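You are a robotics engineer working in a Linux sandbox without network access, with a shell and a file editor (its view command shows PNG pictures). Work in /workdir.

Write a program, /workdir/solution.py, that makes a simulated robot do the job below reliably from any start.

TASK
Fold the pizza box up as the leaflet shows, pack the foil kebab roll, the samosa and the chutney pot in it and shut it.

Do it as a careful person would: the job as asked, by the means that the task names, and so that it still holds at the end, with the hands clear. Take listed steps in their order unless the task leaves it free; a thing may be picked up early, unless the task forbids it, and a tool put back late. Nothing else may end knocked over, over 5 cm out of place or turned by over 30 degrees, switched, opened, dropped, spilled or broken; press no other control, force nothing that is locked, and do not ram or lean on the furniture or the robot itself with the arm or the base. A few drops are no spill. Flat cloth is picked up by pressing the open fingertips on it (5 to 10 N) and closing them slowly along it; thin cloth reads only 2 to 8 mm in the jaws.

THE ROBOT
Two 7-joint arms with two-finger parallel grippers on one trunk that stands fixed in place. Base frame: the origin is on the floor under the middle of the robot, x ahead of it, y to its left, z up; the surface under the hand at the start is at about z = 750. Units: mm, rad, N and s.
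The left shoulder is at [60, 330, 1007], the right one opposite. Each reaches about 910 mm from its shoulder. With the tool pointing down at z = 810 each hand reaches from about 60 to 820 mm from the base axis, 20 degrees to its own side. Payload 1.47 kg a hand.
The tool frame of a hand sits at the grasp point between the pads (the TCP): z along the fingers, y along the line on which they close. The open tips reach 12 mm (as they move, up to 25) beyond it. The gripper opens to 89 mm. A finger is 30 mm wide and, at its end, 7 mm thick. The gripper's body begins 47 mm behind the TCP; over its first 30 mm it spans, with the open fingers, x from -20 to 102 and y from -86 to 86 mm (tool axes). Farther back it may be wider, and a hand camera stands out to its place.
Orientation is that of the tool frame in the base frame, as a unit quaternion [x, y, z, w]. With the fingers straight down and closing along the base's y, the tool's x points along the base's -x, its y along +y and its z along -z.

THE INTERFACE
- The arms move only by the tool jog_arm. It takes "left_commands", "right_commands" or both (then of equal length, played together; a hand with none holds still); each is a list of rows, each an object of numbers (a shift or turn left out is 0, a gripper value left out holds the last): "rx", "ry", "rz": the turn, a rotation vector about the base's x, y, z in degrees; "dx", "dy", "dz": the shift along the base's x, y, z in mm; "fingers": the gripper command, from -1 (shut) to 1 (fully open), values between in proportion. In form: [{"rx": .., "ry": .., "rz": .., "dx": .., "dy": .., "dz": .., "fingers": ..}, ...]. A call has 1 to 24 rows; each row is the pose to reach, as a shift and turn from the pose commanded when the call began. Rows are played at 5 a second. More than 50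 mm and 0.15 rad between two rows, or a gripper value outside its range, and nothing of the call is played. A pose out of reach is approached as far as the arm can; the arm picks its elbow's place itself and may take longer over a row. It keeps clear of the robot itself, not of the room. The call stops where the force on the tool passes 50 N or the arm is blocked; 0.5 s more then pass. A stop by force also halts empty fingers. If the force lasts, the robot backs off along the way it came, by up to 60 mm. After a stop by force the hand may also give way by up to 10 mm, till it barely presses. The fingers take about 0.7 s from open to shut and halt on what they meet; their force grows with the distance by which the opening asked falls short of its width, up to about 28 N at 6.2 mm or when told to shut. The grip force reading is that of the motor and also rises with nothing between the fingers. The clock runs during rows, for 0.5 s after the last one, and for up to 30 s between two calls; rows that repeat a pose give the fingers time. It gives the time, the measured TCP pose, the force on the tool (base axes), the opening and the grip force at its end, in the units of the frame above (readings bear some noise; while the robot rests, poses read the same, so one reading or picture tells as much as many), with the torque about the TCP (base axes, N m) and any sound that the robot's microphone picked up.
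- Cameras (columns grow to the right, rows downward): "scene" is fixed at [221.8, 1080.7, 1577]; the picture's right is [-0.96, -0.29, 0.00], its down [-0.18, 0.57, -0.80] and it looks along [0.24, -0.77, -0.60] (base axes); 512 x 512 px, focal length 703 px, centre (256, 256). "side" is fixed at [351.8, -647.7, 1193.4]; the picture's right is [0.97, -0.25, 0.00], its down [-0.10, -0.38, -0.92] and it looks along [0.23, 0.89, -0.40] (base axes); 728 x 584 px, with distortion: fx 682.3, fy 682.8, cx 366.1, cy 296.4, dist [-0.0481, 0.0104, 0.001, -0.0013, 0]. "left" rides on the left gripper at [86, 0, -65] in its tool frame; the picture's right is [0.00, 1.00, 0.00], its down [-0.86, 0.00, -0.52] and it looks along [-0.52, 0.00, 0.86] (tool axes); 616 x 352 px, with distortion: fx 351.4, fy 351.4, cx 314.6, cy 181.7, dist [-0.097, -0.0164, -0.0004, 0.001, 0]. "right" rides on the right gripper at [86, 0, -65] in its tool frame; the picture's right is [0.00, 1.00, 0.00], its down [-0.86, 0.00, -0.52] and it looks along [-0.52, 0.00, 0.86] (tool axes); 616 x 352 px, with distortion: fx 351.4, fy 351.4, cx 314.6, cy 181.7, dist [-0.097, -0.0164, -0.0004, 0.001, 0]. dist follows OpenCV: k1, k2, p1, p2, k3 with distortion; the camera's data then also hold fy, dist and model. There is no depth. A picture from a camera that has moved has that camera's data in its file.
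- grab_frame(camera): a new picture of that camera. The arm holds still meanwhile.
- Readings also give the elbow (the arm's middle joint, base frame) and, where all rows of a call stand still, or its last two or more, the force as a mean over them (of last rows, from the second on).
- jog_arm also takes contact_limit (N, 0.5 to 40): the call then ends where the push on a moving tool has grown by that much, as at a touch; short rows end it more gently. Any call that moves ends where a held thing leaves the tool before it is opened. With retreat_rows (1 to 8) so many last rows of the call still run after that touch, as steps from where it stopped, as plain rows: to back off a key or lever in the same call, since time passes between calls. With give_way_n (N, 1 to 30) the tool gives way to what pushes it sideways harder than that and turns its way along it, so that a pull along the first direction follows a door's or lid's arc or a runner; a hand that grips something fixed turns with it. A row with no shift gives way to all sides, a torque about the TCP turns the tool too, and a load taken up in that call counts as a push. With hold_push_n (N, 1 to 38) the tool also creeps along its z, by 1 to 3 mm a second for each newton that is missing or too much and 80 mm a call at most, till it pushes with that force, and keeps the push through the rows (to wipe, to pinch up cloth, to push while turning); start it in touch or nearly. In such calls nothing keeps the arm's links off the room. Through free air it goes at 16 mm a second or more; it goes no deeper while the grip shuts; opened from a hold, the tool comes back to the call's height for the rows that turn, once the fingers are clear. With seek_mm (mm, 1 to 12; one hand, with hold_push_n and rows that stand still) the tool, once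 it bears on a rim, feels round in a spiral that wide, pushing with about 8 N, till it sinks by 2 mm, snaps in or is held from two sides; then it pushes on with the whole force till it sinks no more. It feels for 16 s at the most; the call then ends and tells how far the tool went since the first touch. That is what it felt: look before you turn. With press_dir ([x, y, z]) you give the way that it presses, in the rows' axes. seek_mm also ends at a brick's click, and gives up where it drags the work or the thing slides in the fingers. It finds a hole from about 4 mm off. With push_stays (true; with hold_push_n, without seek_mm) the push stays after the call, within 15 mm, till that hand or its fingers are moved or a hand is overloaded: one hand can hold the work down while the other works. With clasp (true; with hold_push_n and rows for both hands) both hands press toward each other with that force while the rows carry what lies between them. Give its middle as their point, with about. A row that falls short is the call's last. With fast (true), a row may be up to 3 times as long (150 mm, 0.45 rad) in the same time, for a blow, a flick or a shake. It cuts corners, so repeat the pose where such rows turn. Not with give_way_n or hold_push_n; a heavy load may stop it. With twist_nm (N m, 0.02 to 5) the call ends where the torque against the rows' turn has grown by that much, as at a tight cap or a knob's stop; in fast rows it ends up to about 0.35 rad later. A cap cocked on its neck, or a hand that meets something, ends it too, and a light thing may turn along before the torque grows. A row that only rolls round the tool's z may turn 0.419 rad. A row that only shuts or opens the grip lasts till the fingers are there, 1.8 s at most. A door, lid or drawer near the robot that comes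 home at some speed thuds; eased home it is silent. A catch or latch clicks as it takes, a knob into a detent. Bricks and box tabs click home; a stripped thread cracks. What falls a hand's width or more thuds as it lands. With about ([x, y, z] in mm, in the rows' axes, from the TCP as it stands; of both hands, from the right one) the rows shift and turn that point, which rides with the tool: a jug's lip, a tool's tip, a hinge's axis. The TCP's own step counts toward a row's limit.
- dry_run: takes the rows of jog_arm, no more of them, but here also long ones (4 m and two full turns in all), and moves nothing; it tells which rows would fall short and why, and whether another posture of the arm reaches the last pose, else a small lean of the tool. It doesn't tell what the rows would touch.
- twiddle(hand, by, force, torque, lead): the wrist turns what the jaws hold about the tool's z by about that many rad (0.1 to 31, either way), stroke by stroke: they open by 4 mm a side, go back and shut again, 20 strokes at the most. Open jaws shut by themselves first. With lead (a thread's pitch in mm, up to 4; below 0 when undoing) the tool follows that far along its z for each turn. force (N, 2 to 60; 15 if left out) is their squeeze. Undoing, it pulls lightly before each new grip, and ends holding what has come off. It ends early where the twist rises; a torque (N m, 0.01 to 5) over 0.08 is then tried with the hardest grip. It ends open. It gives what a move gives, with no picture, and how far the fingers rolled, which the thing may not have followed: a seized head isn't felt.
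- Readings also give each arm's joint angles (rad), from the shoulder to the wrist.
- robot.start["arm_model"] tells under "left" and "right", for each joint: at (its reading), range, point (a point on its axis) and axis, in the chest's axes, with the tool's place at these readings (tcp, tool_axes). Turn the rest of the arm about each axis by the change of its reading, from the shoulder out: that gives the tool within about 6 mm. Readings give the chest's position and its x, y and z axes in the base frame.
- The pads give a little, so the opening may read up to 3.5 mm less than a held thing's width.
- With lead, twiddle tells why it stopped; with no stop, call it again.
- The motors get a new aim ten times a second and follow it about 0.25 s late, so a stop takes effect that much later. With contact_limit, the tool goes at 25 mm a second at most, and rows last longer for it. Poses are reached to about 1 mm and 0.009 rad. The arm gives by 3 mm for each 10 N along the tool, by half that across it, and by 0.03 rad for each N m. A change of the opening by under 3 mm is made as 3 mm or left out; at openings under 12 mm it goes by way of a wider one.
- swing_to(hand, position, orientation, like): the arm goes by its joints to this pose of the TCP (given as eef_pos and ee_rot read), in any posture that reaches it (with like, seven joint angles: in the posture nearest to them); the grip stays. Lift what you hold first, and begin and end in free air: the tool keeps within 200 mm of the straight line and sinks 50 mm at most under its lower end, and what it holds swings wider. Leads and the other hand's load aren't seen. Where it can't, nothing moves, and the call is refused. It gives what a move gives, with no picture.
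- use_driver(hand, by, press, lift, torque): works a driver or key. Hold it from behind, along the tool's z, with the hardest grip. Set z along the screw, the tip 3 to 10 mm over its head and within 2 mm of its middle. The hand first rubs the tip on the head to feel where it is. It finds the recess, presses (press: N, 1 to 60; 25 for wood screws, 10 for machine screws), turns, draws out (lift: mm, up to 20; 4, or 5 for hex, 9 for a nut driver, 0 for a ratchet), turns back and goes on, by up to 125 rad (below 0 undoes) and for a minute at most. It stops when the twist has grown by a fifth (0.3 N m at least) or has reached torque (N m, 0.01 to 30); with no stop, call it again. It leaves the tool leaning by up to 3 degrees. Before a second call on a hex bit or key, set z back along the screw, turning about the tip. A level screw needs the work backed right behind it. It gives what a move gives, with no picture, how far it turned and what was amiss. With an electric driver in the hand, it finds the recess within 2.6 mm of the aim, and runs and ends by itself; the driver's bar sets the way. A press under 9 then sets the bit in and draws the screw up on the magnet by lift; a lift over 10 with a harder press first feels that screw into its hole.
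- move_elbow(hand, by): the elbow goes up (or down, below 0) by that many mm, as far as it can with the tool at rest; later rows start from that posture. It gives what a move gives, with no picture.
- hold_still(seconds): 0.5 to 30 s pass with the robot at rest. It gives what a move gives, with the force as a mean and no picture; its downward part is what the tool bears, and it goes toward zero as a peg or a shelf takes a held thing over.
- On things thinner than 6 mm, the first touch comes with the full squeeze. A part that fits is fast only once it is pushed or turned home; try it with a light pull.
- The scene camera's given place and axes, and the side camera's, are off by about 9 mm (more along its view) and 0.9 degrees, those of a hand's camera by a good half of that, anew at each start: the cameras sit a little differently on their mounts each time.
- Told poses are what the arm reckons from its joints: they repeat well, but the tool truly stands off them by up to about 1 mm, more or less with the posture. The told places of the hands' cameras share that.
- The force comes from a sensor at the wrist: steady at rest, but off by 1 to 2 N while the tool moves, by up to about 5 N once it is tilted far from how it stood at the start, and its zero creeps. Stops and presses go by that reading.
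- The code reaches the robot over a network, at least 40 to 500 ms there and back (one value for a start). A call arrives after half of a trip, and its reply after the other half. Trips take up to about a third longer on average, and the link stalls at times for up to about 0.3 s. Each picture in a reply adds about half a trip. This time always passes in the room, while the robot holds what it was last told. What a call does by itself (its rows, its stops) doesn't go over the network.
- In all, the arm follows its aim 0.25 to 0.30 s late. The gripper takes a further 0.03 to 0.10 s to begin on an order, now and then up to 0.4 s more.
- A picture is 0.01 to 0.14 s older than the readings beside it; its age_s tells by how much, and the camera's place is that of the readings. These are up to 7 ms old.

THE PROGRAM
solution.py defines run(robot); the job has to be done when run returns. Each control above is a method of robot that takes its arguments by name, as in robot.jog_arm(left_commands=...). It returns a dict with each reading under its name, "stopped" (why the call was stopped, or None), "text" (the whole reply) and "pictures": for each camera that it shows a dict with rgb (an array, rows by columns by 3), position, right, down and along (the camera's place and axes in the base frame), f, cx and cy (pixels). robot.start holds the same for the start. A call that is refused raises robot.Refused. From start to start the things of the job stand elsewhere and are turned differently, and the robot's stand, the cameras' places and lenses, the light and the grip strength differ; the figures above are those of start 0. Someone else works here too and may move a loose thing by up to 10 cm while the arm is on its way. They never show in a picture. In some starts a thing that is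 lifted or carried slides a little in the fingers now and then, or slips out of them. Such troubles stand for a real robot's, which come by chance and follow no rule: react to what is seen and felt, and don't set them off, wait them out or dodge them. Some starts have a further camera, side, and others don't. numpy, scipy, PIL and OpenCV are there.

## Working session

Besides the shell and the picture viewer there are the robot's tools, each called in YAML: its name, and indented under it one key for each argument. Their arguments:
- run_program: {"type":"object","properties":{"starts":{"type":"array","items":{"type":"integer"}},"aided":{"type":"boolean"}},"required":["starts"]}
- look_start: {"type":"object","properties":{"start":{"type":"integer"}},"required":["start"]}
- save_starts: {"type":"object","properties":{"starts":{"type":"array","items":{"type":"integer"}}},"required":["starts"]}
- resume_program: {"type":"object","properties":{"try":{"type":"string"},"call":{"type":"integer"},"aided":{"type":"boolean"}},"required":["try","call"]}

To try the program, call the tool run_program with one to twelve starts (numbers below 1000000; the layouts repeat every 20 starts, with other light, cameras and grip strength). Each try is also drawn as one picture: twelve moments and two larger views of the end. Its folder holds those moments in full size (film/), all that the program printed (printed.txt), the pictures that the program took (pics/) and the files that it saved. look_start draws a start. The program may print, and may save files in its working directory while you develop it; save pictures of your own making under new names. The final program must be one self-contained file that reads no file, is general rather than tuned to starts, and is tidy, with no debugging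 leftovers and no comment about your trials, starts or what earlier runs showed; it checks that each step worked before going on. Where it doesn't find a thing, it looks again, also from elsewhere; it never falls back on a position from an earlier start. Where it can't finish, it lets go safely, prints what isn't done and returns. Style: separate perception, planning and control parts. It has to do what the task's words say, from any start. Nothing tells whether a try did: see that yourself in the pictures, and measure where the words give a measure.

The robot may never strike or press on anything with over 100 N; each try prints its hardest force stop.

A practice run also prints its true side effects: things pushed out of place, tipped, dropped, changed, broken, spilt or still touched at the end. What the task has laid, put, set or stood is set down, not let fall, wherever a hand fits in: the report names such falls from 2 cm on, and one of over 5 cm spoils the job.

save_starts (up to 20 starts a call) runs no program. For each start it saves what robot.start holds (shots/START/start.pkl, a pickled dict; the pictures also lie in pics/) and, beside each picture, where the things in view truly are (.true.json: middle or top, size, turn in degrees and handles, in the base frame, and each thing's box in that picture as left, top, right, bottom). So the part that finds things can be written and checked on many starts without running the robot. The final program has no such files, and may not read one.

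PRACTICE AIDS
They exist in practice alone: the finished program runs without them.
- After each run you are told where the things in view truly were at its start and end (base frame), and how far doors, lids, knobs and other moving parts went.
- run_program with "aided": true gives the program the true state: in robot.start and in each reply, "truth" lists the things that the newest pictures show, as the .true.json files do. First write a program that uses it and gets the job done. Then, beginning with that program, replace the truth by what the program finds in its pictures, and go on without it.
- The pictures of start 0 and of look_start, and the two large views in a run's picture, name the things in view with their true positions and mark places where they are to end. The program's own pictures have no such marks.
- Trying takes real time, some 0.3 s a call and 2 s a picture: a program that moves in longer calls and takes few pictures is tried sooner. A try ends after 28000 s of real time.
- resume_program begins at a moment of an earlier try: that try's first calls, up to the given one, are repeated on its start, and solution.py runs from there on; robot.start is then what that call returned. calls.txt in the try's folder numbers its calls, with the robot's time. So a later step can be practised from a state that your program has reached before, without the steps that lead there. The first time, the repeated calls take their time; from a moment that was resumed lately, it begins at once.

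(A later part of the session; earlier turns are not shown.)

```bash
cd /workdir; ls
```

```text
__pycache__
build.py
dev_base.py
dev_flap.py
dev_load.py
dev_tail.py
e1.py
e2.py
e3.py
ed.py
exp.py
exp_028.py
exp_043.py
final_a.py
final_b.py
kin.py
lg.sh
mkset.py
mkx.py
mky.py
mont.py
p.py
p1.py
p2.py
pics
plan20.py
runs
shots
sm.sh
solution.py
src
src_b
start0
t.py
t10.py
t11.py
t12.py
t13.py
t14.py
t15.py
t16.py
t17.py
t18.py
t19.py
t2.py
t20.py
t21.py
t22.py
t23.py
t24.py
t25.py
t26.py
t27.py
t28.py
t29.py
t3.py
t30.py
t31.py
t32.py
t33.py
t34.pkl
t34.py
t35.py
t4.py
t5.py
t6.py
t7.py
t8.py
t9.py
util.py
v
v.png
```

```bash
cd /workdir && cp solution.py final_c.py
```

```text
(no output)
```

run_program:
  starts: [136,137,138,139,140,141,142,143,144,145,146,147]
  aided: false

```text
start 136: the program ran to its end; ended at 1076 s after 593 calls; force stops 0; side effects: none; picture: runs/123_start136/film.png
truly, at the start (base frame, mm): pizza box middle [477.0, -36.0, 751.0], turned 24.0 degrees; foil kebab roll middle [684.0, -3.0, 764.0], turned 77.0 degrees; pizza box inside top [476.0, -35.0, 753.0], turned 24.0 degrees; samosa middle [639.0, 243.0, 764.0], turned 158.0 degrees; chutney pot middle [695.0, -126.0, 764.0], turned -148.0 degrees; pizza box right lid wing middle [477.0, 231.0, 751.0], turned to 0.0 degrees (shut 90.0, open 0.0); toothpick holder middle [379.0, -261.0, 764.0], turned -46.0 degrees; pizza box left front ear middle [418.0, -196.0, 751.0], turned to -0.0 degrees (shut 90.0, open 0.0); holder cap middle [354.0, -284.0, 764.0], turned -49.0 degrees; pizza box lid middle [380.0, 185.0, 751.0], turned to 0.0 degrees (shut 90.0, open 0.0); pizza box front wall middle [527.0, -149.0, 751.0], turned to -0.0 degrees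 (shut 90.0, open 0.0); pizza box wall top middle [539.0, -176.0, 751.0], turned to -0.0 degrees (shut 90.0, open 0.0); pizza box left side middle [369.0, -84.0, 751.0], turned to 0.0 degrees (shut 90.0, open 0.0); pizza box lid flap middle [335.0, 289.0, 751.0], turned to 0.0 degrees (shut 90.0, open 0.0); pizza box right back ear middle [536.0, 124.0, 751.0], turned to 0.0 degrees (shut 90.0, open 0.0); pizza box inner wall middle [550.0, -203.0, 751.0], turned to -0.0 degrees (shut 90.0, open 0.0)
truly, at the end (base frame, mm): pizza box middle [418.0, -46.0, 751.0], turned 9.0 degrees; foil kebab roll middle [451.0, -21.0, 767.0], turned 99.0 degrees; pizza box inside top [418.0, -45.0, 753.0], turned 9.0 degrees; samosa middle [379.0, -9.0, 767.0], turned -139.0 degrees; chutney pot middle [387.0, -74.0, 767.0], turned 101.0 degrees; holder cap middle [354.0, -284.0, 764.0], turned -49.0 degrees; toothpick holder middle [379.0, -261.0, 764.0], turned -46.0 degrees; pizza box wall top middle [432.0, -139.0, 804.0], turned to 93.4 degrees (shut 90.0, open 0.0); pizza box left front ear middle [371.0, -148.0, 778.0], turned to 89.6 degrees (shut 90.0, open 0.0); pizza box front wall middle [433.0, -142.0, 778.0], turned to 89.5 degrees (shut 90.0, open 0.0); pizza box inner wall middle [432.0, -135.0, 778.0], turned to 85.9 degrees (shut 90.0, open 0.0); pizza box lid flap middle [430.0, -128.0, 777.0], turned to 99.1 degrees (shut 90.0, open 0.0); curry plate middle [396.0, -417.0, 764.0], turned -50.0 degrees; jug lid middle [582.0, -502.0, 970.0], turned 28.0 degrees; pizza box left lid wing middle [331.0, -58.0, 781.0], turned to 88.0 degrees (shut 90.0, open 0.0); pizza box left side middle [327.0, -60.0, 778.0], turned to 89.8 degrees (shut 90.0, open 0.0)
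truly, parts that move: pizza box right lid wing turns from 90 (shut) to 0 (open) degrees: 0 at the start, 0 to 95.8 on the way, 88 at the end; pizza box left front ear turns from 90 (shut) to 0 (open) degrees: -0 at the start, -72.8 to 153.8 on the way, 89.6 at the end; pizza box lid turns from 90 (shut) to 0 (open) degrees: 0 at the start, -1.4 to 91.4 on the way, 91.4 at the end; pizza box front wall turns from 90 (shut) to 0 (open) degrees: -0 at the start, -0 to 90.6 on the way, 89.5 at the end; pizza box wall top turns from 90 (shut) to 0 (open) degrees: -0 at the start, -0 to 97.9 on the way, 93.4 at the end; pizza box left side turns from 90 (shut) to 0 (open) degrees: 0 at the start, 0 to 159.3 on the way, 89.8 at the end; pizza box lid flap turns from 90 (shut) to 0 (open) degrees: 0 at the start, 0 to 170.2 on the way, 99.1 at the end; pizza box right back ear turns from 90 (shut) to 0 (open) degrees: 0 at the start, -75.8 to 155.8 on the way, 90 at the end
The box is packed and shut.

start 137: the program ran to its end; ended at 1052 s after 591 calls; force stops 0; side effects: none; picture: runs/123_start137/film.png
truly, at the start (base frame, mm): pizza box middle [481.0, 61.0, 751.0], turned 13.0 degrees; foil kebab roll middle [668.0, 46.0, 764.0], turned -98.0 degrees; pizza box inside top [481.0, 63.0, 753.0], turned 13.0 degrees; samosa middle [663.0, 188.0, 764.0], turned 109.0 degrees; chutney pot middle [646.0, -177.0, 764.0], turned 106.0 degrees; pizza box lid middle [427.0, 296.0, 751.0], turned to 0.0 degrees (shut 90.0, open 0.0); pizza box back wall middle [454.0, 181.0, 751.0], turned to 0.0 degrees (shut 90.0, open 0.0); pizza box right lid wing middle [532.0, 324.0, 751.0], turned to 0.0 degrees (shut 90.0, open 0.0); pizza box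 right back ear middle [569.0, 207.0, 751.0], turned to 0.0 degrees (shut 90.0, open 0.0); tumbler middle [630.0, 395.0, 796.0], turned -90.0 degrees; pizza box left lid wing middle [321.0, 276.0, 751.0], turned to 0.0 degrees (shut 90.0, open 0.0); pizza box lid flap middle [402.0, 407.0, 751.0], turned to 0.0 degrees (shut 90.0, open 0.0); pizza box left back ear middle [339.0, 154.0, 751.0], turned to 0.0 degrees (shut 90.0, open 0.0); pizza box right side middle [596.0, 88.0, 751.0], turned to -0.0 degrees (shut 90.0, open 0.0); toothpick holder middle [379.0, -261.0, 764.0], turned -46.0 degrees; pizza box left front ear middle [394.0, -85.0, 751.0], turned to -0.0 degrees (shut 90.0, open 0.0)
truly, at the end (base frame, mm): pizza box middle [420.0, -48.0, 751.0], turned 10.0 degrees; foil kebab roll middle [457.0, -21.0, 767.0], turned -81.0 degrees; pizza box inside top [420.0, -47.0, 753.0], turned 10.0 degrees; samosa middle [373.0, -3.0, 767.0], turned 39.0 degrees; chutney pot middle [389.0, -75.0, 767.0], turned 25.0 degrees; holder cap middle [354.0, -284.0, 764.0], turned -49.0 degrees; toothpick holder middle [379.0, -261.0, 764.0], turned -46.0 degrees; pizza box wall top middle [435.0, -141.0, 804.0], turned to 93.4 degrees (shut 90.0, open 0.0); pizza box left front ear middle [374.0, -151.0, 778.0], turned to 89.6 degrees (shut 90.0, open 0.0); pizza box front wall middle [436.0, -144.0, 778.0], turned to 89.5 degrees (shut 90.0, open 0.0); pizza box inner wall middle [435.0, -137.0, 778.0], turned to 85.9 degrees (shut 90.0, open 0.0); pizza box lid flap middle [434.0, -130.0, 777.0], turned to 98.8 degrees (shut 90.0, open 0.0); curry plate middle [396.0, -417.0, 764.0], turned -50.0 degrees; jug lid middle [582.0, -502.0, 970.0], turned 28.0 degrees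; pizza box left lid wing middle [333.0, -61.0, 781.0], turned to 88.0 degrees (shut 90.0, open 0.0); pizza box left side middle [330.0, -64.0, 778.0], turned to 89.9 degrees (shut 90.0, open 0.0)
truly, parts that move: pizza box lid turns from 90 (shut) to 0 (open) degrees: 0 at the start, -1.2 to 91.2 on the way, 91.2 at the end; pizza box back wall turns from 90 (shut) to 0 (open) degrees: 0 at the start, -0.1 to 90.5 on the way, 90.5 at the end; pizza box right lid wing turns from 90 (shut) to 0 (open) degrees: 0 at the start, 0 to 95 on the way, 88 at the end; pizza box right back ear turns from 90 (shut) to 0 (open) degrees: 0 at the start, -77.2 to 151.7 on the way, 90 at the end; pizza box left lid wing turns from 90 (shut) to 0 (open) degrees: 0 at the start, 0 to 94.3 on the way, 88 at the end; pizza box lid flap turns from 90 (shut) to 0 (open) degrees: 0 at the start, 0 to 170.4 on the way, 98.8 at the end; pizza box left back ear turns from 90 (shut) to 0 (open) degrees: 0 at the start, -75 to 151.2 on the way, 90 at the end; pizza box right side turns from 90 (shut) to 0 (open) degrees: -0 at the start, -0 to 160.7 on the way, 89.9 at the end
The box is packed and shut.

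start 138: the program ran to its end; ended at 1043 s after 601 calls; force stops 0; side effects: none; picture: runs/123_start138/film.png
truly, at the start (base frame, mm): pizza box middle [582.0, -84.0, 751.0], turned 23.0 degrees; foil kebab roll middle [781.0, -116.0, 764.0], turned 100.0 degrees; pizza box inside top [582.0, -82.0, 753.0], turned 23.0 degrees; samosa middle [757.0, 78.0, 764.0], turned -158.0 degrees; chutney pot middle [788.0, -232.0, 764.0], turned -94.0 degrees; pizza box lid middle [489.0, 139.0, 751.0], turned to 0.0 degrees (shut 90.0, open 0.0); pizza box left lid wing middle [389.0, 101.0, 751.0], turned to 0.0 degrees (shut 90.0, open 0.0); pizza box lid flap middle [446.0, 244.0, 751.0], turned to 0.0 degrees (shut 90.0, open 0.0); pizza box back wall middle [535.0, 30.0, 751.0], turned to -0.0 degrees (shut 90.0, open 0.0); pizza box left back ear middle [426.0, -16.0, 751.0], turned to 0.0 degrees (shut 90.0, open 0.0); pizza box right lid wing middle [588.0, 184.0, 751.0], turned to 0.0 degrees (shut 90.0, open 0.0); holder cap middle [454.0, -334.0, 764.0], turned -49.0 degrees; pizza box right back ear middle [644.0, 75.0, 751.0], turned to 0.0 degrees (shut 90.0, open 0.0); toothpick holder middle [479.0, -311.0, 764.0], turned -46.0 degrees; pizza box left front ear middle [521.0, -242.0, 751.0], turned to -0.0 degrees (shut 90.0, open 0.0); pizza box left side middle [473.0, -129.0, 751.0], turned to 0.0 degrees (shut 90.0, open 0.0)
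truly, at the end (base frame, mm): pizza box middle [528.0, 81.0, 751.0], turned 22.0 degrees; foil kebab roll middle [555.0, 114.0, 767.0], turned 112.0 degrees; pizza box inside top [527.0, 82.0, 753.0], turned 22.0 degrees; samosa middle [471.0, 108.0, 768.0], turned 112.0 degrees; chutney pot middle [502.0, 47.0, 767.0], turned -133.0 degrees; holder cap middle [454.0, -334.0, 764.0], turned -49.0 degrees; toothpick holder middle [479.0, -311.0, 764.0], turned -46.0 degrees; pizza box left back ear middle [436.0, 144.0, 778.0], turned to 90.0 degrees (shut 90.0, open 0.0); pizza box back wall middle [492.0, 170.0, 778.0], turned to 90.5 degrees (shut 90.0, open 0.0); pizza box right back ear middle [551.0, 190.0, 778.0], turned to 90.0 degrees (shut 90.0, open 0.0); curry plate middle [496.0, -467.0, 764.0], turned -50.0 degrees; pizza box lid middle [526.0, 85.0, 802.0], turned to 91.3 degrees (shut 90.0, open 0.0); pizza box left front ear middle [504.0, -29.0, 778.0], turned to 89.6 degrees (shut 90.0, open 0.0); pizza box left lid wing middle [446.0, 50.0, 781.0], turned to 88.0 degrees (shut 90.0, open 0.0); pizza box left side middle [443.0, 47.0, 778.0], turned to 89.9 degrees (shut 90.0, open 0.0); pizza box wall top middle [562.0, -6.0, 804.0], turned to 93.4 degrees (shut 90.0, open 0.0)
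truly, parts that move: pizza box lid turns from 90 (shut) to 0 (open) degrees: 0 at the start, -1.4 to 91.3 on the way, 91.3 at the end; pizza box left lid wing turns from 90 (shut) to 0 (open) degrees: 0 at the start, -0.5 to 93.9 on the way, 88 at the end; pizza box lid flap turns from 90 (shut) to 0 (open) degrees: 0 at the start, 0 to 171.4 on the way, 99.3 at the end; pizza box back wall turns from 90 (shut) to 0 (open) degrees: -0 at the start, -0.1 to 90.5 on the way, 90.5 at the end; pizza box left back ear turns from 90 (shut) to 0 (open) degrees: 0 at the start, -74.4 to 153.2 on the way, 90 at the end; pizza box right lid wing turns from 90 (shut) to 0 (open) degrees: 0 at the start, 0 to 95.3 on the way, 88 at the end; pizza box right back ear turns from 90 (shut) to 0 (open) degrees: 0 at the start, -76.1 to 152.9 on the way, 90 at the end; pizza box left front ear turns from 90 (shut) to 0 (open) degrees: -0 at the start, -74.5 to 151 on the way, 89.6 at the end
The box is packed and shut.

start 139: the program ran to its end; ended at 1053 s after 561 calls; force stops 0; side effects: kebab roll broken; foil kebab roll was let fall 2 cm into its place; picture: runs/123_start139/film.png
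truly, at the start (base frame, mm): pizza box middle [465.0, 43.0, 751.0], turned 25.0 degrees; foil kebab roll middle [687.0, 94.0, 764.0], turned -80.0 degrees; pizza box inside top [464.0, 44.0, 753.0], turned 25.0 degrees; samosa middle [614.0, 278.0, 764.0], turned 127.0 degrees; chutney pot middle [689.0, -121.0, 764.0], turned -179.0 degrees; pizza box right back ear middle [519.0, 204.0, 751.0], turned to 0.0 degrees (shut 90.0, open 0.0); pizza box right lid wing middle [457.0, 310.0, 751.0], turned to 0.0 degrees (shut 90.0, open 0.0); pizza box left front ear middle [410.0, -118.0, 751.0], turned to -0.0 degrees (shut 90.0, open 0.0); pizza box back wall middle [412.0, 154.0, 751.0], turned to -0.0 degrees (shut 90.0, open 0.0); pizza box front wall middle [517.0, -69.0, 751.0], turned to -0.0 degrees (shut 90.0, open 0.0); pizza box wall top middle [530.0, -96.0, 751.0], turned to -0.0 degrees (shut 90.0, open 0.0); pizza box lid middle [361.0, 261.0, 751.0], turned to 0.0 degrees (shut 90.0, open 0.0); pizza box inner wall middle [543.0, -122.0, 751.0], turned to -0.0 degrees (shut 90.0, open 0.0); toothpick holder middle [379.0, -211.0, 764.0], turned -46.0 degrees; pizza box left side middle [358.0, -8.0, 751.0], turned to 0.0 degrees (shut 90.0, open 0.0); holder cap middle [355.0, -234.0, 764.0], turned -49.0 degrees
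truly, at the end (base frame, mm): pizza box middle [418.0, -43.0, 752.0], turned 8.0 degrees; foil kebab roll middle [670.0, 129.0, 764.0], turned -81.0 degrees; pizza box inside top [418.0, -42.0, 753.0], turned 8.0 degrees; samosa middle [614.0, 278.0, 764.0], turned 127.0 degrees; chutney pot middle [689.0, -121.0, 764.0], turned -179.0 degrees; pizza box lid flap middle [377.0, 249.0, 875.0], turned to 99.3 degrees (shut 90.0, open 0.0); pizza box left lid wing middle [286.0, 163.0, 832.0], turned to 46.3 degrees (shut 90.0, open 0.0); pizza box lid middle [386.0, 180.0, 816.0], turned to -0.9 degrees (shut 90.0, open 0.0); holder cap middle [355.0, -234.0, 764.0], turned -49.0 degrees; pizza box wall top middle [431.0, -136.0, 804.0], turned to 93.6 degrees (shut 90.0, open 0.0); pizza box right lid wing middle [486.0, 190.0, 832.0], turned to 50.6 degrees (shut 90.0, open 0.0); toothpick holder middle [379.0, -211.0, 764.0], turned -46.0 degrees; jug lid middle [582.0, -452.0, 970.0], turned 28.0 degrees; pizza box left front ear middle [369.0, -145.0, 778.0], turned to 89.6 degrees (shut 90.0, open 0.0); curry plate middle [396.0, -367.0, 764.0], turned -50.0 degrees; pizza box front wall middle [431.0, -139.0, 778.0], turned to 89.5 degrees (shut 90.0, open 0.0)
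truly, parts that move: pizza box right back ear turns from 90 (shut) to 0 (open) degrees: 0 at the start, -77 to 151.7 on the way, 85.7 at the end; pizza box right lid wing turns from 90 (shut) to 0 (open) degrees: 0 at the start, 0 to 95 on the way, 50.6 at the end; pizza box left front ear turns from 90 (shut) to 0 (open) degrees: -0 at the start, -74.2 to 152.4 on the way, 89.6 at the end; pizza box back wall turns from 90 (shut) to 0 (open) degrees: -0 at the start, -0.1 to 74.4 on the way, 27.2 at the end; pizza box front wall turns from 90 (shut) to 0 (open) degrees: -0 at the start, -0.1 to 90.6 on the way, 89.5 at the end; pizza box wall top turns from 90 (shut) to 0 (open) degrees: -0 at the start, -0 to 97.9 on the way, 93.6 at the end; pizza box lid turns from 90 (shut) to 0 (open) degrees: 0 at the start, -0.9 to 2.1 on the way, -0.9 at the end; pizza box inner wall turns from 90 (shut) to 0 (open) degrees: -0 at the start, -0 to 109.3 on the way, 85.6 at the end
Setback in the step 'pack the foil kebab roll': the foil kebab roll is not in the fingers
Setback in the step 'pack the foil kebab roll': the foil kebab roll is not in the fingers
Setback in the step 'pack the foil kebab roll': the foil kebab roll is not in the fingers
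Setback in the step 'pack the foil kebab roll': the foil kebab roll is not in the fingers
Not done: pack the foil kebab roll; pack the samosa; pack the chutney pot; shut the lid

start 140: the program ran to its end; ended at 1098 s after 592 calls; force stops 0; side effects: none; picture: runs/123_start140/film.png
truly, at the start (base frame, mm): pizza box middle [503.0, 51.0, 751.0], turned 15.0 degrees; foil kebab roll middle [725.0, 146.0, 764.0], turned -95.0 degrees; pizza box inside top [503.0, 52.0, 753.0], turned 15.0 degrees; samosa middle [682.0, 258.0, 764.0], turned 103.0 degrees; chutney pot middle [718.0, -86.0, 764.0], turned -30.0 degrees; toothpick holder middle [429.0, -161.0, 764.0], turned -46.0 degrees; pizza box lid middle [441.0, 284.0, 751.0], turned to 0.0 degrees (shut 90.0, open 0.0); holder cap middle [405.0, -184.0, 764.0], turned -49.0 degrees; pizza box left front ear middle [421.0, -98.0, 751.0], turned to -0.0 degrees (shut 90.0, open 0.0); pizza box lid flap middle [411.0, 393.0, 751.0], turned to 0.0 degrees (shut 90.0, open 0.0); pizza box right lid wing middle [544.0, 315.0, 751.0], turned to 0.0 degrees (shut 90.0, open 0.0); pizza box left lid wing middle [335.0, 259.0, 751.0], turned to 0.0 degrees (shut 90.0, open 0.0); pizza box wall top middle [543.0, -97.0, 751.0], turned to -0.0 degrees (shut 90.0, open 0.0); pizza box inner wall middle [551.0, -126.0, 751.0], turned to -0.0 degrees (shut 90.0, open 0.0); pizza box front wall middle [535.0, -68.0, 751.0], turned to -0.0 degrees (shut 90.0, open 0.0); pizza box back wall middle [471.0, 170.0, 751.0], turned to -0.0 degrees (shut 90.0, open 0.0)
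truly, at the end (base frame, mm): pizza box middle [483.0, 32.0, 751.0], turned 21.0 degrees; foil kebab roll middle [512.0, 65.0, 767.0], turned -69.0 degrees; pizza box inside top [483.0, 34.0, 753.0], turned 21.0 degrees; samosa middle [430.0, 66.0, 767.0], turned 51.0 degrees; chutney pot middle [457.0, -4.0, 767.0], turned -38.0 degrees; holder cap middle [405.0, -184.0, 764.0], turned -49.0 degrees; jug lid middle [632.0, -402.0, 970.0], turned 28.0 degrees; curry plate middle [446.0, -317.0, 764.0], turned -50.0 degrees; toothpick holder middle [429.0, -161.0, 764.0], turned -46.0 degrees; pizza box left front ear middle [459.0, -77.0, 778.0], turned to 89.6 degrees (shut 90.0, open 0.0); pizza box back wall middle [448.0, 122.0, 778.0], turned to 90.5 degrees (shut 90.0, open 0.0); pizza box left back ear middle [392.0, 97.0, 778.0], turned to 90.0 degrees (shut 90.0, open 0.0); water jug middle [610.0, -414.0, 859.0], turned 28.0 degrees; pizza box wall top middle [517.0, -55.0, 804.0], turned to 93.6 degrees (shut 90.0, open 0.0); pizza box right back ear middle [508.0, 142.0, 778.0], turned to 90.0 degrees (shut 90.0, open 0.0); pizza box left side middle [398.0, -1.0, 778.0], turned to 89.9 degrees (shut 90.0, open 0.0)
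truly, parts that move: pizza box lid turns from 90 (shut) to 0 (open) degrees: 0 at the start, -1.2 to 91.5 on the way, 91.5 at the end; pizza box left front ear turns from 90 (shut) to 0 (open) degrees: -0 at the start, -74.8 to 152.4 on the way, 89.6 at the end; pizza box lid flap turns from 90 (shut) to 0 (open) degrees: 0 at the start, 0 to 170.7 on the way, 99.1 at the end; pizza box right lid wing turns from 90 (shut) to 0 (open) degrees: 0 at the start, 0 to 97.9 on the way, 88 at the end; pizza box left lid wing turns from 90 (shut) to 0 (open) degrees: 0 at the start, 0 to 94.1 on the way, 88 at the end; pizza box wall top turns from 90 (shut) to 0 (open) degrees: -0 at the start, -0 to 97.7 on the way, 93.6 at the end; pizza box inner wall turns from 90 (shut) to 0 (open) degrees: -0 at the start, -0 to 109.6 on the way, 85.6 at the end; pizza box front wall turns from 90 (shut) to 0 (open) degrees: -0 at the start, -0.1 to 90.6 on the way, 89.5 at the end
The box is packed and shut.

start 141: the program ran to its end; ended at 1259 s after 591 calls; force stops 0; side effects: none; picture: runs/123_start141/film.png
truly, at the start (base frame, mm): pizza box middle [376.0, 47.0, 751.0], turned 10.0 degrees; foil kebab roll middle [610.0, -5.0, 764.0], turned -96.0 degrees; pizza box inside top [376.0, 48.0, 753.0], turned 10.0 degrees; samosa middle [550.0, 303.0, 764.0], turned 11.0 degrees; chutney pot middle [626.0, -111.0, 764.0], turned -73.0 degrees; pizza box inner wall middle [409.0, -133.0, 751.0], turned to -0.0 degrees (shut 90.0, open 0.0); pizza box wall top middle [403.0, -104.0, 751.0], turned to -0.0 degrees (shut 90.0, open 0.0); toothpick holder middle [329.0, -211.0, 764.0], turned -46.0 degrees; peach saucer middle [495.0, -245.0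, 761.0], turned -90.0 degrees; pizza box front wall middle [398.0, -74.0, 751.0], turned to -0.0 degrees (shut 90.0, open 0.0); pizza box lid middle [332.0, 284.0, 751.0], turned to 0.0 degrees (shut 90.0, open 0.0); pizza box right lid wing middle [438.0, 307.0, 751.0], turned to 0.0 degrees (shut 90.0, open 0.0); holder cap middle [304.0, -234.0, 764.0], turned -49.0 degrees; pizza box back wall middle [354.0, 168.0, 751.0], turned to 0.0 degrees (shut 90.0, open 0.0); pizza box right back ear middle [470.0, 189.0, 751.0], turned to 0.0 degrees (shut 90.0, open 0.0); pizza box right front ear middle [514.0, -53.0, 751.0], turned to -0.0 degrees (shut 90.0, open 0.0)
truly, at the end (base frame, mm): pizza box middle [396.0, -56.0, 751.0], turned 9.0 degrees; foil kebab roll middle [429.0, -25.0, 767.0], turned -82.0 degrees; pizza box inside top [396.0, -54.0, 753.0], turned 9.0 degrees; samosa middle [349.0, -12.0, 767.0], turned 37.0 degrees; chutney pot middle [364.0, -84.0, 767.0], turned -94.0 degrees; jug lid middle [532.0, -452.0, 970.0], turned 28.0 degrees; pizza box wall top middle [410.0, -148.0, 804.0], turned to 93.6 degrees (shut 90.0, open 0.0); holder cap middle [304.0, -234.0, 764.0], turned -49.0 degrees; toothpick holder middle [329.0, -211.0, 764.0], turned -46.0 degrees; pizza box left front ear middle [349.0, -157.0, 778.0], turned to 89.6 degrees (shut 90.0, open 0.0); curry plate middle [346.0, -367.0, 764.0], turned -50.0 degrees; pizza box front wall middle [411.0, -151.0, 778.0], turned to 89.5 degrees (shut 90.0, open 0.0); pizza box inner wall middle [410.0, -144.0, 778.0], turned to 85.6 degrees (shut 90.0, open 0.0); pizza box lid flap middle [409.0, -137.0, 776.0], turned to 100.5 degrees (shut 90.0, open 0.0); water jug middle [510.0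, -464.0, 859.0], turned 28.0 degrees; pizza box right front ear middle [472.0, -139.0, 778.0], turned to 89.6 degrees (shut 90.0, open 0.0)
truly, parts that move: pizza box inner wall turns from 90 (shut) to 0 (open) degrees: -0 at the start, -0 to 108.7 on the way, 85.6 at the end; pizza box wall top turns from 90 (shut) to 0 (open) degrees: -0 at the start, -0 to 97.5 on the way, 93.6 at the end; pizza box front wall turns from 90 (shut) to 0 (open) degrees: -0 at the start, -0.1 to 90.5 on the way, 89.5 at the end; pizza box lid turns from 90 (shut) to 0 (open) degrees: 0 at the start, -1.2 to 91.6 on the way, 91.6 at the end; pizza box right lid wing turns from 90 (shut) to 0 (open) degrees: 0 at the start, 0 to 94.3 on the way, 88 at the end; pizza box back wall turns from 90 (shut) to 0 (open) degrees: 0 at the start, -0.1 to 90.5 on the way, 90.5 at the end; pizza box right back ear turns from 90 (shut) to 0 (open) degrees: 0 at the start, -77.2 to 151.9 on the way, 90 at the end; pizza box right front ear turns from 90 (shut) to 0 (open) degrees: -0 at the start, -77.2 to 149.7 on the way, 89.6 at the end
The box is packed and shut.

start 142: the program ran to its end; ended at 1098 s after 596 calls; force stops 0; side effects: none; picture: runs/123_start142/film.png
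truly, at the start (base frame, mm): pizza box middle [496.0, -21.0, 751.0], turned 1.0 degrees; foil kebab roll middle [710.0, -33.0, 764.0], turned -93.0 degrees; pizza box inside top [496.0, -19.0, 753.0], turned 1.0 degrees; samosa middle [684.0, 210.0, 764.0], turned 135.0 degrees; chutney pot middle [730.0, -138.0, 764.0], turned -68.0 degrees; pizza box left lid wing middle [383.0, 221.0, 751.0], turned to 0.0 degrees (shut 90.0, open 0.0); pizza box lid middle [491.0, 220.0, 751.0], turned to 0.0 degrees (shut 90.0, open 0.0); pizza box left back ear middle [375.0, 99.0, 751.0], turned to 0.0 degrees (shut 90.0, open 0.0); pizza box back wall middle [493.0, 102.0, 751.0], turned to 0.0 degrees (shut 90.0, open 0.0); pizza box left front ear middle [381.0, -146.0, 751.0], turned to -0.0 degrees (shut 90.0, open 0.0); pizza box front wall middle [499.0, -144.0, 751.0], turned to -0.0 degrees (shut 90.0, open 0.0); pizza box wall top middle [500.0, -174.0, 751.0], turned to -0.0 degrees (shut 90.0, open 0.0); toothpick holder middle [429.0, -261.0, 764.0], turned -46.0 degrees; pizza box inner wall middle [501.0, -204.0, 751.0], turned to -0.0 degrees (shut 90.0, open 0.0); holder cap middle [404.0, -284.0, 764.0], turned -49.0 degrees; pizza box left side middle [378.0, -24.0, 751.0], turned to 0.0 degrees (shut 90.0, open 0.0)
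truly, at the end (base frame, mm): pizza box middle [472.0, 3.0, 751.0], turned 12.0 degrees; foil kebab roll middle [503.0, 34.0, 767.0], turned -78.0 degrees; pizza box inside top [472.0, 4.0, 753.0], turned 12.0 degrees; samosa middle [422.0, 38.0, 767.0], turned 102.0 degrees; chutney pot middle [443.0, -26.0, 767.0], turned -179.0 degrees; holder cap middle [405.0, -285.0, 764.0], turned 134.0 degrees; toothpick holder middle [429.0, -261.0, 764.0], turned 134.0 degrees; pizza box left front ear middle [432.0, -102.0, 778.0], turned to 89.6 degrees (shut 90.0, open 0.0); pizza box wall top middle [492.0, -89.0, 804.0], turned to 93.6 degrees (shut 90.0, open 0.0); curry plate middle [446.0, -417.0, 764.0], turned -50.0 degrees; pizza box front wall middle [493.0, -92.0, 778.0], turned to 89.5 degrees (shut 90.0, open 0.0); pizza box inner wall middle [492.0, -85.0, 778.0], turned to 85.6 degrees (shut 90.0, open 0.0); pizza box lid flap middle [490.0, -78.0, 778.0], turned to 99.4 degrees (shut 90.0, open 0.0); jug lid middle [632.0, -502.0, 970.0], turned 28.0 degrees; pizza box left back ear middle [392.0, 80.0, 778.0], turned to 90.0 degrees (shut 90.0, open 0.0); pizza box left lid wing middle [386.0, -15.0, 781.0], turned to 88.0 degrees (shut 90.0, open 0.0)
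truly, parts that move: pizza box left lid wing turns from 90 (shut) to 0 (open) degrees: 0 at the start, -0.2 to 94.5 on the way, 88 at the end; pizza box lid turns from 90 (shut) to 0 (open) degrees: 0 at the start, -1.4 to 91 on the way, 91 at the end; pizza box left back ear turns from 90 (shut) to 0 (open) degrees: 0 at the start, -75.1 to 154.5 on the way, 90 at the end; pizza box back wall turns from 90 (shut) to 0 (open) degrees: 0 at the start, -0.1 to 90.5 on the way, 90.5 at the end; pizza box left front ear turns from 90 (shut) to 0 (open) degrees: -0 at the start, -75.1 to 151.3 on the way, 89.6 at the end; pizza box front wall turns from 90 (shut) to 0 (open) degrees: -0 at the start, -0.1 to 90.6 on the way, 89.5 at the end; pizza box wall top turns from 90 (shut) to 0 (open) degrees: -0 at the start, -0 to 97.7 on the way, 93.6 at the end; pizza box inner wall turns from 90 (shut) to 0 (open) degrees: -0 at the start, -0 to 108.3 on the way, 85.6 at the end
The box is packed and shut.

start 143: the program ran to its end; ended at 1041 s after 615 calls; force stops 0; side effects: none; picture: runs/123_start143/film.png
truly, at the start (base frame, mm): pizza box middle [467.0, 147.0, 751.0], turned 5.0 degrees; foil kebab roll middle [679.0, 23.0, 764.0], turned -110.0 degrees; pizza box inside top [467.0, 149.0, 753.0], turned 5.0 degrees; samosa middle [681.0, 179.0, 764.0], turned -5.0 degrees; chutney pot middle [599.0, -90.0, 764.0], turned -178.0 degrees; pizza box inner wall middle [484.0, -34.0, 751.0], turned to -0.0 degrees (shut 90.0, open 0.0); pizza box wall top middle [481.0, -5.0, 751.0], turned to -0.0 degrees (shut 90.0, open 0.0); pizza box front wall middle [478.0, 25.0, 751.0], turned to -0.0 degrees (shut 90.0, open 0.0); pizza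 box left front ear middle [361.0, 15.0, 751.0], turned to 0.0 degrees (shut 90.0, open 0.0); pizza box back wall middle [456.0, 270.0, 751.0], turned to 0.0 degrees (shut 90.0, open 0.0); pizza box left back ear middle [338.0, 259.0, 751.0], turned to 0.0 degrees (shut 90.0, open 0.0); toothpick holder middle [379.0, -211.0, 764.0], turned -46.0 degrees; pizza box lid middle [445.0, 388.0, 751.0], turned to 0.0 degrees (shut 90.0, open 0.0); pizza box left lid wing middle [337.0, 381.0, 751.0], turned to 0.0 degrees (shut 90.0, open 0.0); pizza box right front ear middle [596.0, 36.0, 751.0], turned to -0.0 degrees (shut 90.0, open 0.0); holder cap middle [354.0, -234.0, 764.0], turned -49.0 degrees
truly, at the end (base frame, mm): pizza box middle [415.0, -47.0, 751.0], turned 9.0 degrees; foil kebab roll middle [449.0, -21.0, 767.0], turned -82.0 degrees; pizza box inside top [414.0, -45.0, 753.0], turned 9.0 degrees; samosa middle [376.0, -2.0, 767.0], turned -21.0 degrees; chutney pot middle [384.0, -74.0, 767.0], turned 160.0 degrees; holder cap middle [354.0, -234.0, 764.0], turned -49.0 degrees; pizza box wall top middle [429.0, -139.0, 804.0], turned to 93.6 degrees (shut 90.0, open 0.0); toothpick holder middle [379.0, -211.0, 764.0], turned -46.0 degrees; jug lid middle [582.0, -452.0, 970.0], turned 28.0 degrees; pizza box left front ear middle [368.0, -149.0, 778.0], turned to 89.6 degrees (shut 90.0, open 0.0); curry plate middle [396.0, -367.0, 764.0], turned -50.0 degrees; pizza box front wall middle [430.0, -142.0, 778.0], turned to 89.5 degrees (shut 90.0, open 0.0); pizza box inner wall middle [429.0, -135.0, 778.0], turned to 85.6 degrees (shut 90.0, open 0.0); pizza box lid flap middle [427.0, -128.0, 777.0], turned to 98.8 degrees (shut 90.0, open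 0.0); pizza box left lid wing middle [328.0, -59.0, 780.0], turned to 88.0 degrees (shut 90.0, open 0.0); pizza box left side middle [324.0, -61.0, 778.0], turned to 89.9 degrees (shut 90.0, open 0.0)
truly, parts that move: pizza box inner wall turns from 90 (shut) to 0 (open) degrees: -0 at the start, -0 to 109.1 on the way, 85.6 at the end; pizza box wall top turns from 90 (shut) to 0 (open) degrees: -0 at the start, -0 to 98 on the way, 93.6 at the end; pizza box front wall turns from 90 (shut) to 0 (open) degrees: -0 at the start, -0 to 90.6 on the way, 89.5 at the end; pizza box left front ear turns from 90 (shut) to 0 (open) degrees: 0 at the start, -74.8 to 153.2 on the way, 89.6 at the end; pizza box back wall turns from 90 (shut) to 0 (open) degrees: 0 at the start, -0.1 to 90.5 on the way, 90.5 at the end; pizza box left back ear turns from 90 (shut) to 0 (open) degrees: 0 at the start, -74.8 to 153.2 on the way, 90 at the end; pizza box lid turns from 90 (shut) to 0 (open) degrees: 0 at the start, -1.3 to 91.5 on the way, 91.5 at the end; pizza box left lid wing turns from 90 (shut) to 0 (open) degrees: 0 at the start, 0 to 94.1 on the way, 88 at the end
Setback in the step 'pack the foil kebab roll': the foil kebab roll is not in the fingers
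The box is packed and shut.

start 144: the program ran to its end; ended at 1089 s after 584 calls; force stops 0; side effects: none; picture: runs/123_start144/film.png
truly, at the start (base frame, mm): pizza box middle [477.0, 23.0, 751.0], turned 11.0 degrees; foil kebab roll middle [693.0, 51.0, 764.0], turned -76.0 degrees; pizza box inside top [477.0, 25.0, 753.0], turned 11.0 degrees; samosa middle [680.0, 164.0, 764.0], turned 103.0 degrees; chutney pot middle [665.0, -167.0, 764.0], turned 25.0 degrees; pizza box lid middle [433.0, 260.0, 751.0], turned to 0.0 degrees (shut 90.0, open 0.0); pizza box left lid wing middle [326.0, 244.0, 751.0], turned to 0.0 degrees (shut 90.0, open 0.0); pizza box back wall middle [455.0, 144.0, 751.0], turned to 0.0 degrees (shut 90.0, open 0.0); pizza box left back ear middle [339.0, 122.0, 751.0], turned to 0.0 degrees (shut 90.0, open 0.0); pizza box lid flap middle [412.0, 372.0, 751.0], turned to 0.0 degrees (shut 90.0, open 0.0); pizza box right lid wing middle [538.0, 284.0, 751.0], turned to 0.0 degrees (shut 90.0, open 0.0); toothpick holder middle [379.0, -261.0, 764.0], turned -46.0 degrees; pizza box right back ear middle [571.0, 165.0, 751.0], turned to 0.0 degrees (shut 90.0, open 0.0); pizza box left front ear middle [384.0, -119.0, 751.0], turned to -0.0 degrees (shut 90.0, open 0.0); holder cap middle [354.0, -284.0, 764.0], turned -49.0 degrees; pizza box inner wall middle [511.0, -156.0, 751.0], turned to -0.0 degrees (shut 90.0, open 0.0)
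truly, at the end (base frame, mm): pizza box middle [416.0, -45.0, 751.0], turned 8.0 degrees; foil kebab roll middle [450.0, -18.0, 767.0], turned -81.0 degrees; pizza box inside top [416.0, -43.0, 753.0], turned 8.0 degrees; samosa middle [705.0, 116.0, 764.0], turned 99.0 degrees; chutney pot middle [665.0, -167.0, 764.0], turned 25.0 degrees; pizza box lid flap middle [375.0, 248.0, 874.0], turned to 98.7 degrees (shut 90.0, open 0.0); pizza box left lid wing middle [285.0, 162.0, 831.0], turned to 46.7 degrees (shut 90.0, open 0.0); pizza box lid middle [385.0, 179.0, 815.0], turned to -0.9 degrees (shut 90.0, open 0.0); holder cap middle [354.0, -284.0, 764.0], turned -49.0 degrees; toothpick holder middle [379.0, -261.0, 764.0], turned -46.0 degrees; pizza box wall top middle [429.0, -137.0, 804.0], turned to 93.6 degrees (shut 90.0, open 0.0); pizza box right lid wing middle [485.0, 189.0, 831.0], turned to 50.4 degrees (shut 90.0, open 0.0); pizza box left front ear middle [368.0, -146.0, 778.0], turned to 89.6 degrees (shut 90.0, open 0.0); pizza box front wall middle [430.0, -141.0, 778.0], turned to 89.5 degrees (shut 90.0, open 0.0); pizza box inner wall middle [429.0, -134.0, 778.0], turned to 85.7 degrees (shut 90.0, open 0.0); curry plate middle [396.0, -417.0, 764.0], turned -50.0 degrees
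truly, parts that move: pizza box lid turns from 90 (shut) to 0 (open) degrees: 0 at the start, -0.9 to 2.4 on the way, -0.9 at the end; pizza box left lid wing turns from 90 (shut) to 0 (open) degrees: 0 at the start, 0 to 94.9 on the way, 46.7 at the end; pizza box back wall turns from 90 (shut) to 0 (open) degrees: 0 at the start, -0.3 to 74.2 on the way, 26.8 at the end; pizza box left back ear turns from 90 (shut) to 0 (open) degrees: 0 at the start, -74.3 to 153.9 on the way, 87.1 at the end; pizza box lid flap turns from 90 (shut) to 0 (open) degrees: 0 at the start, 0 to 168.7 on the way, 98.7 at the end; pizza box right lid wing turns from 90 (shut) to 0 (open) degrees: 0 at the start, 0 to 95.2 on the way, 50.4 at the end; pizza box right back ear turns from 90 (shut) to 0 (open) degrees: 0 at the start, -76.6 to 151.3 on the way, 85.4 at the end; pizza box left front ear turns from 90 (shut) to 0 (open) degrees: -0 at the start, -74.4 to 152.6 on the way, 89.6 at the end
Setback in the step 'pack the samosa': the samosa is not in the fingers
Setback in the step 'pack the samosa': stopped in row 8 (left hand): the force on the tool changed by as much as was asked; the commanded pose now lies on the row's line, as far along as the tool got
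Setback in the step 'pack the samosa': stopped in row 8 (left hand): the force on the tool changed by as much as was asked; the commanded pose now lies on the row's line, as far along as the tool got
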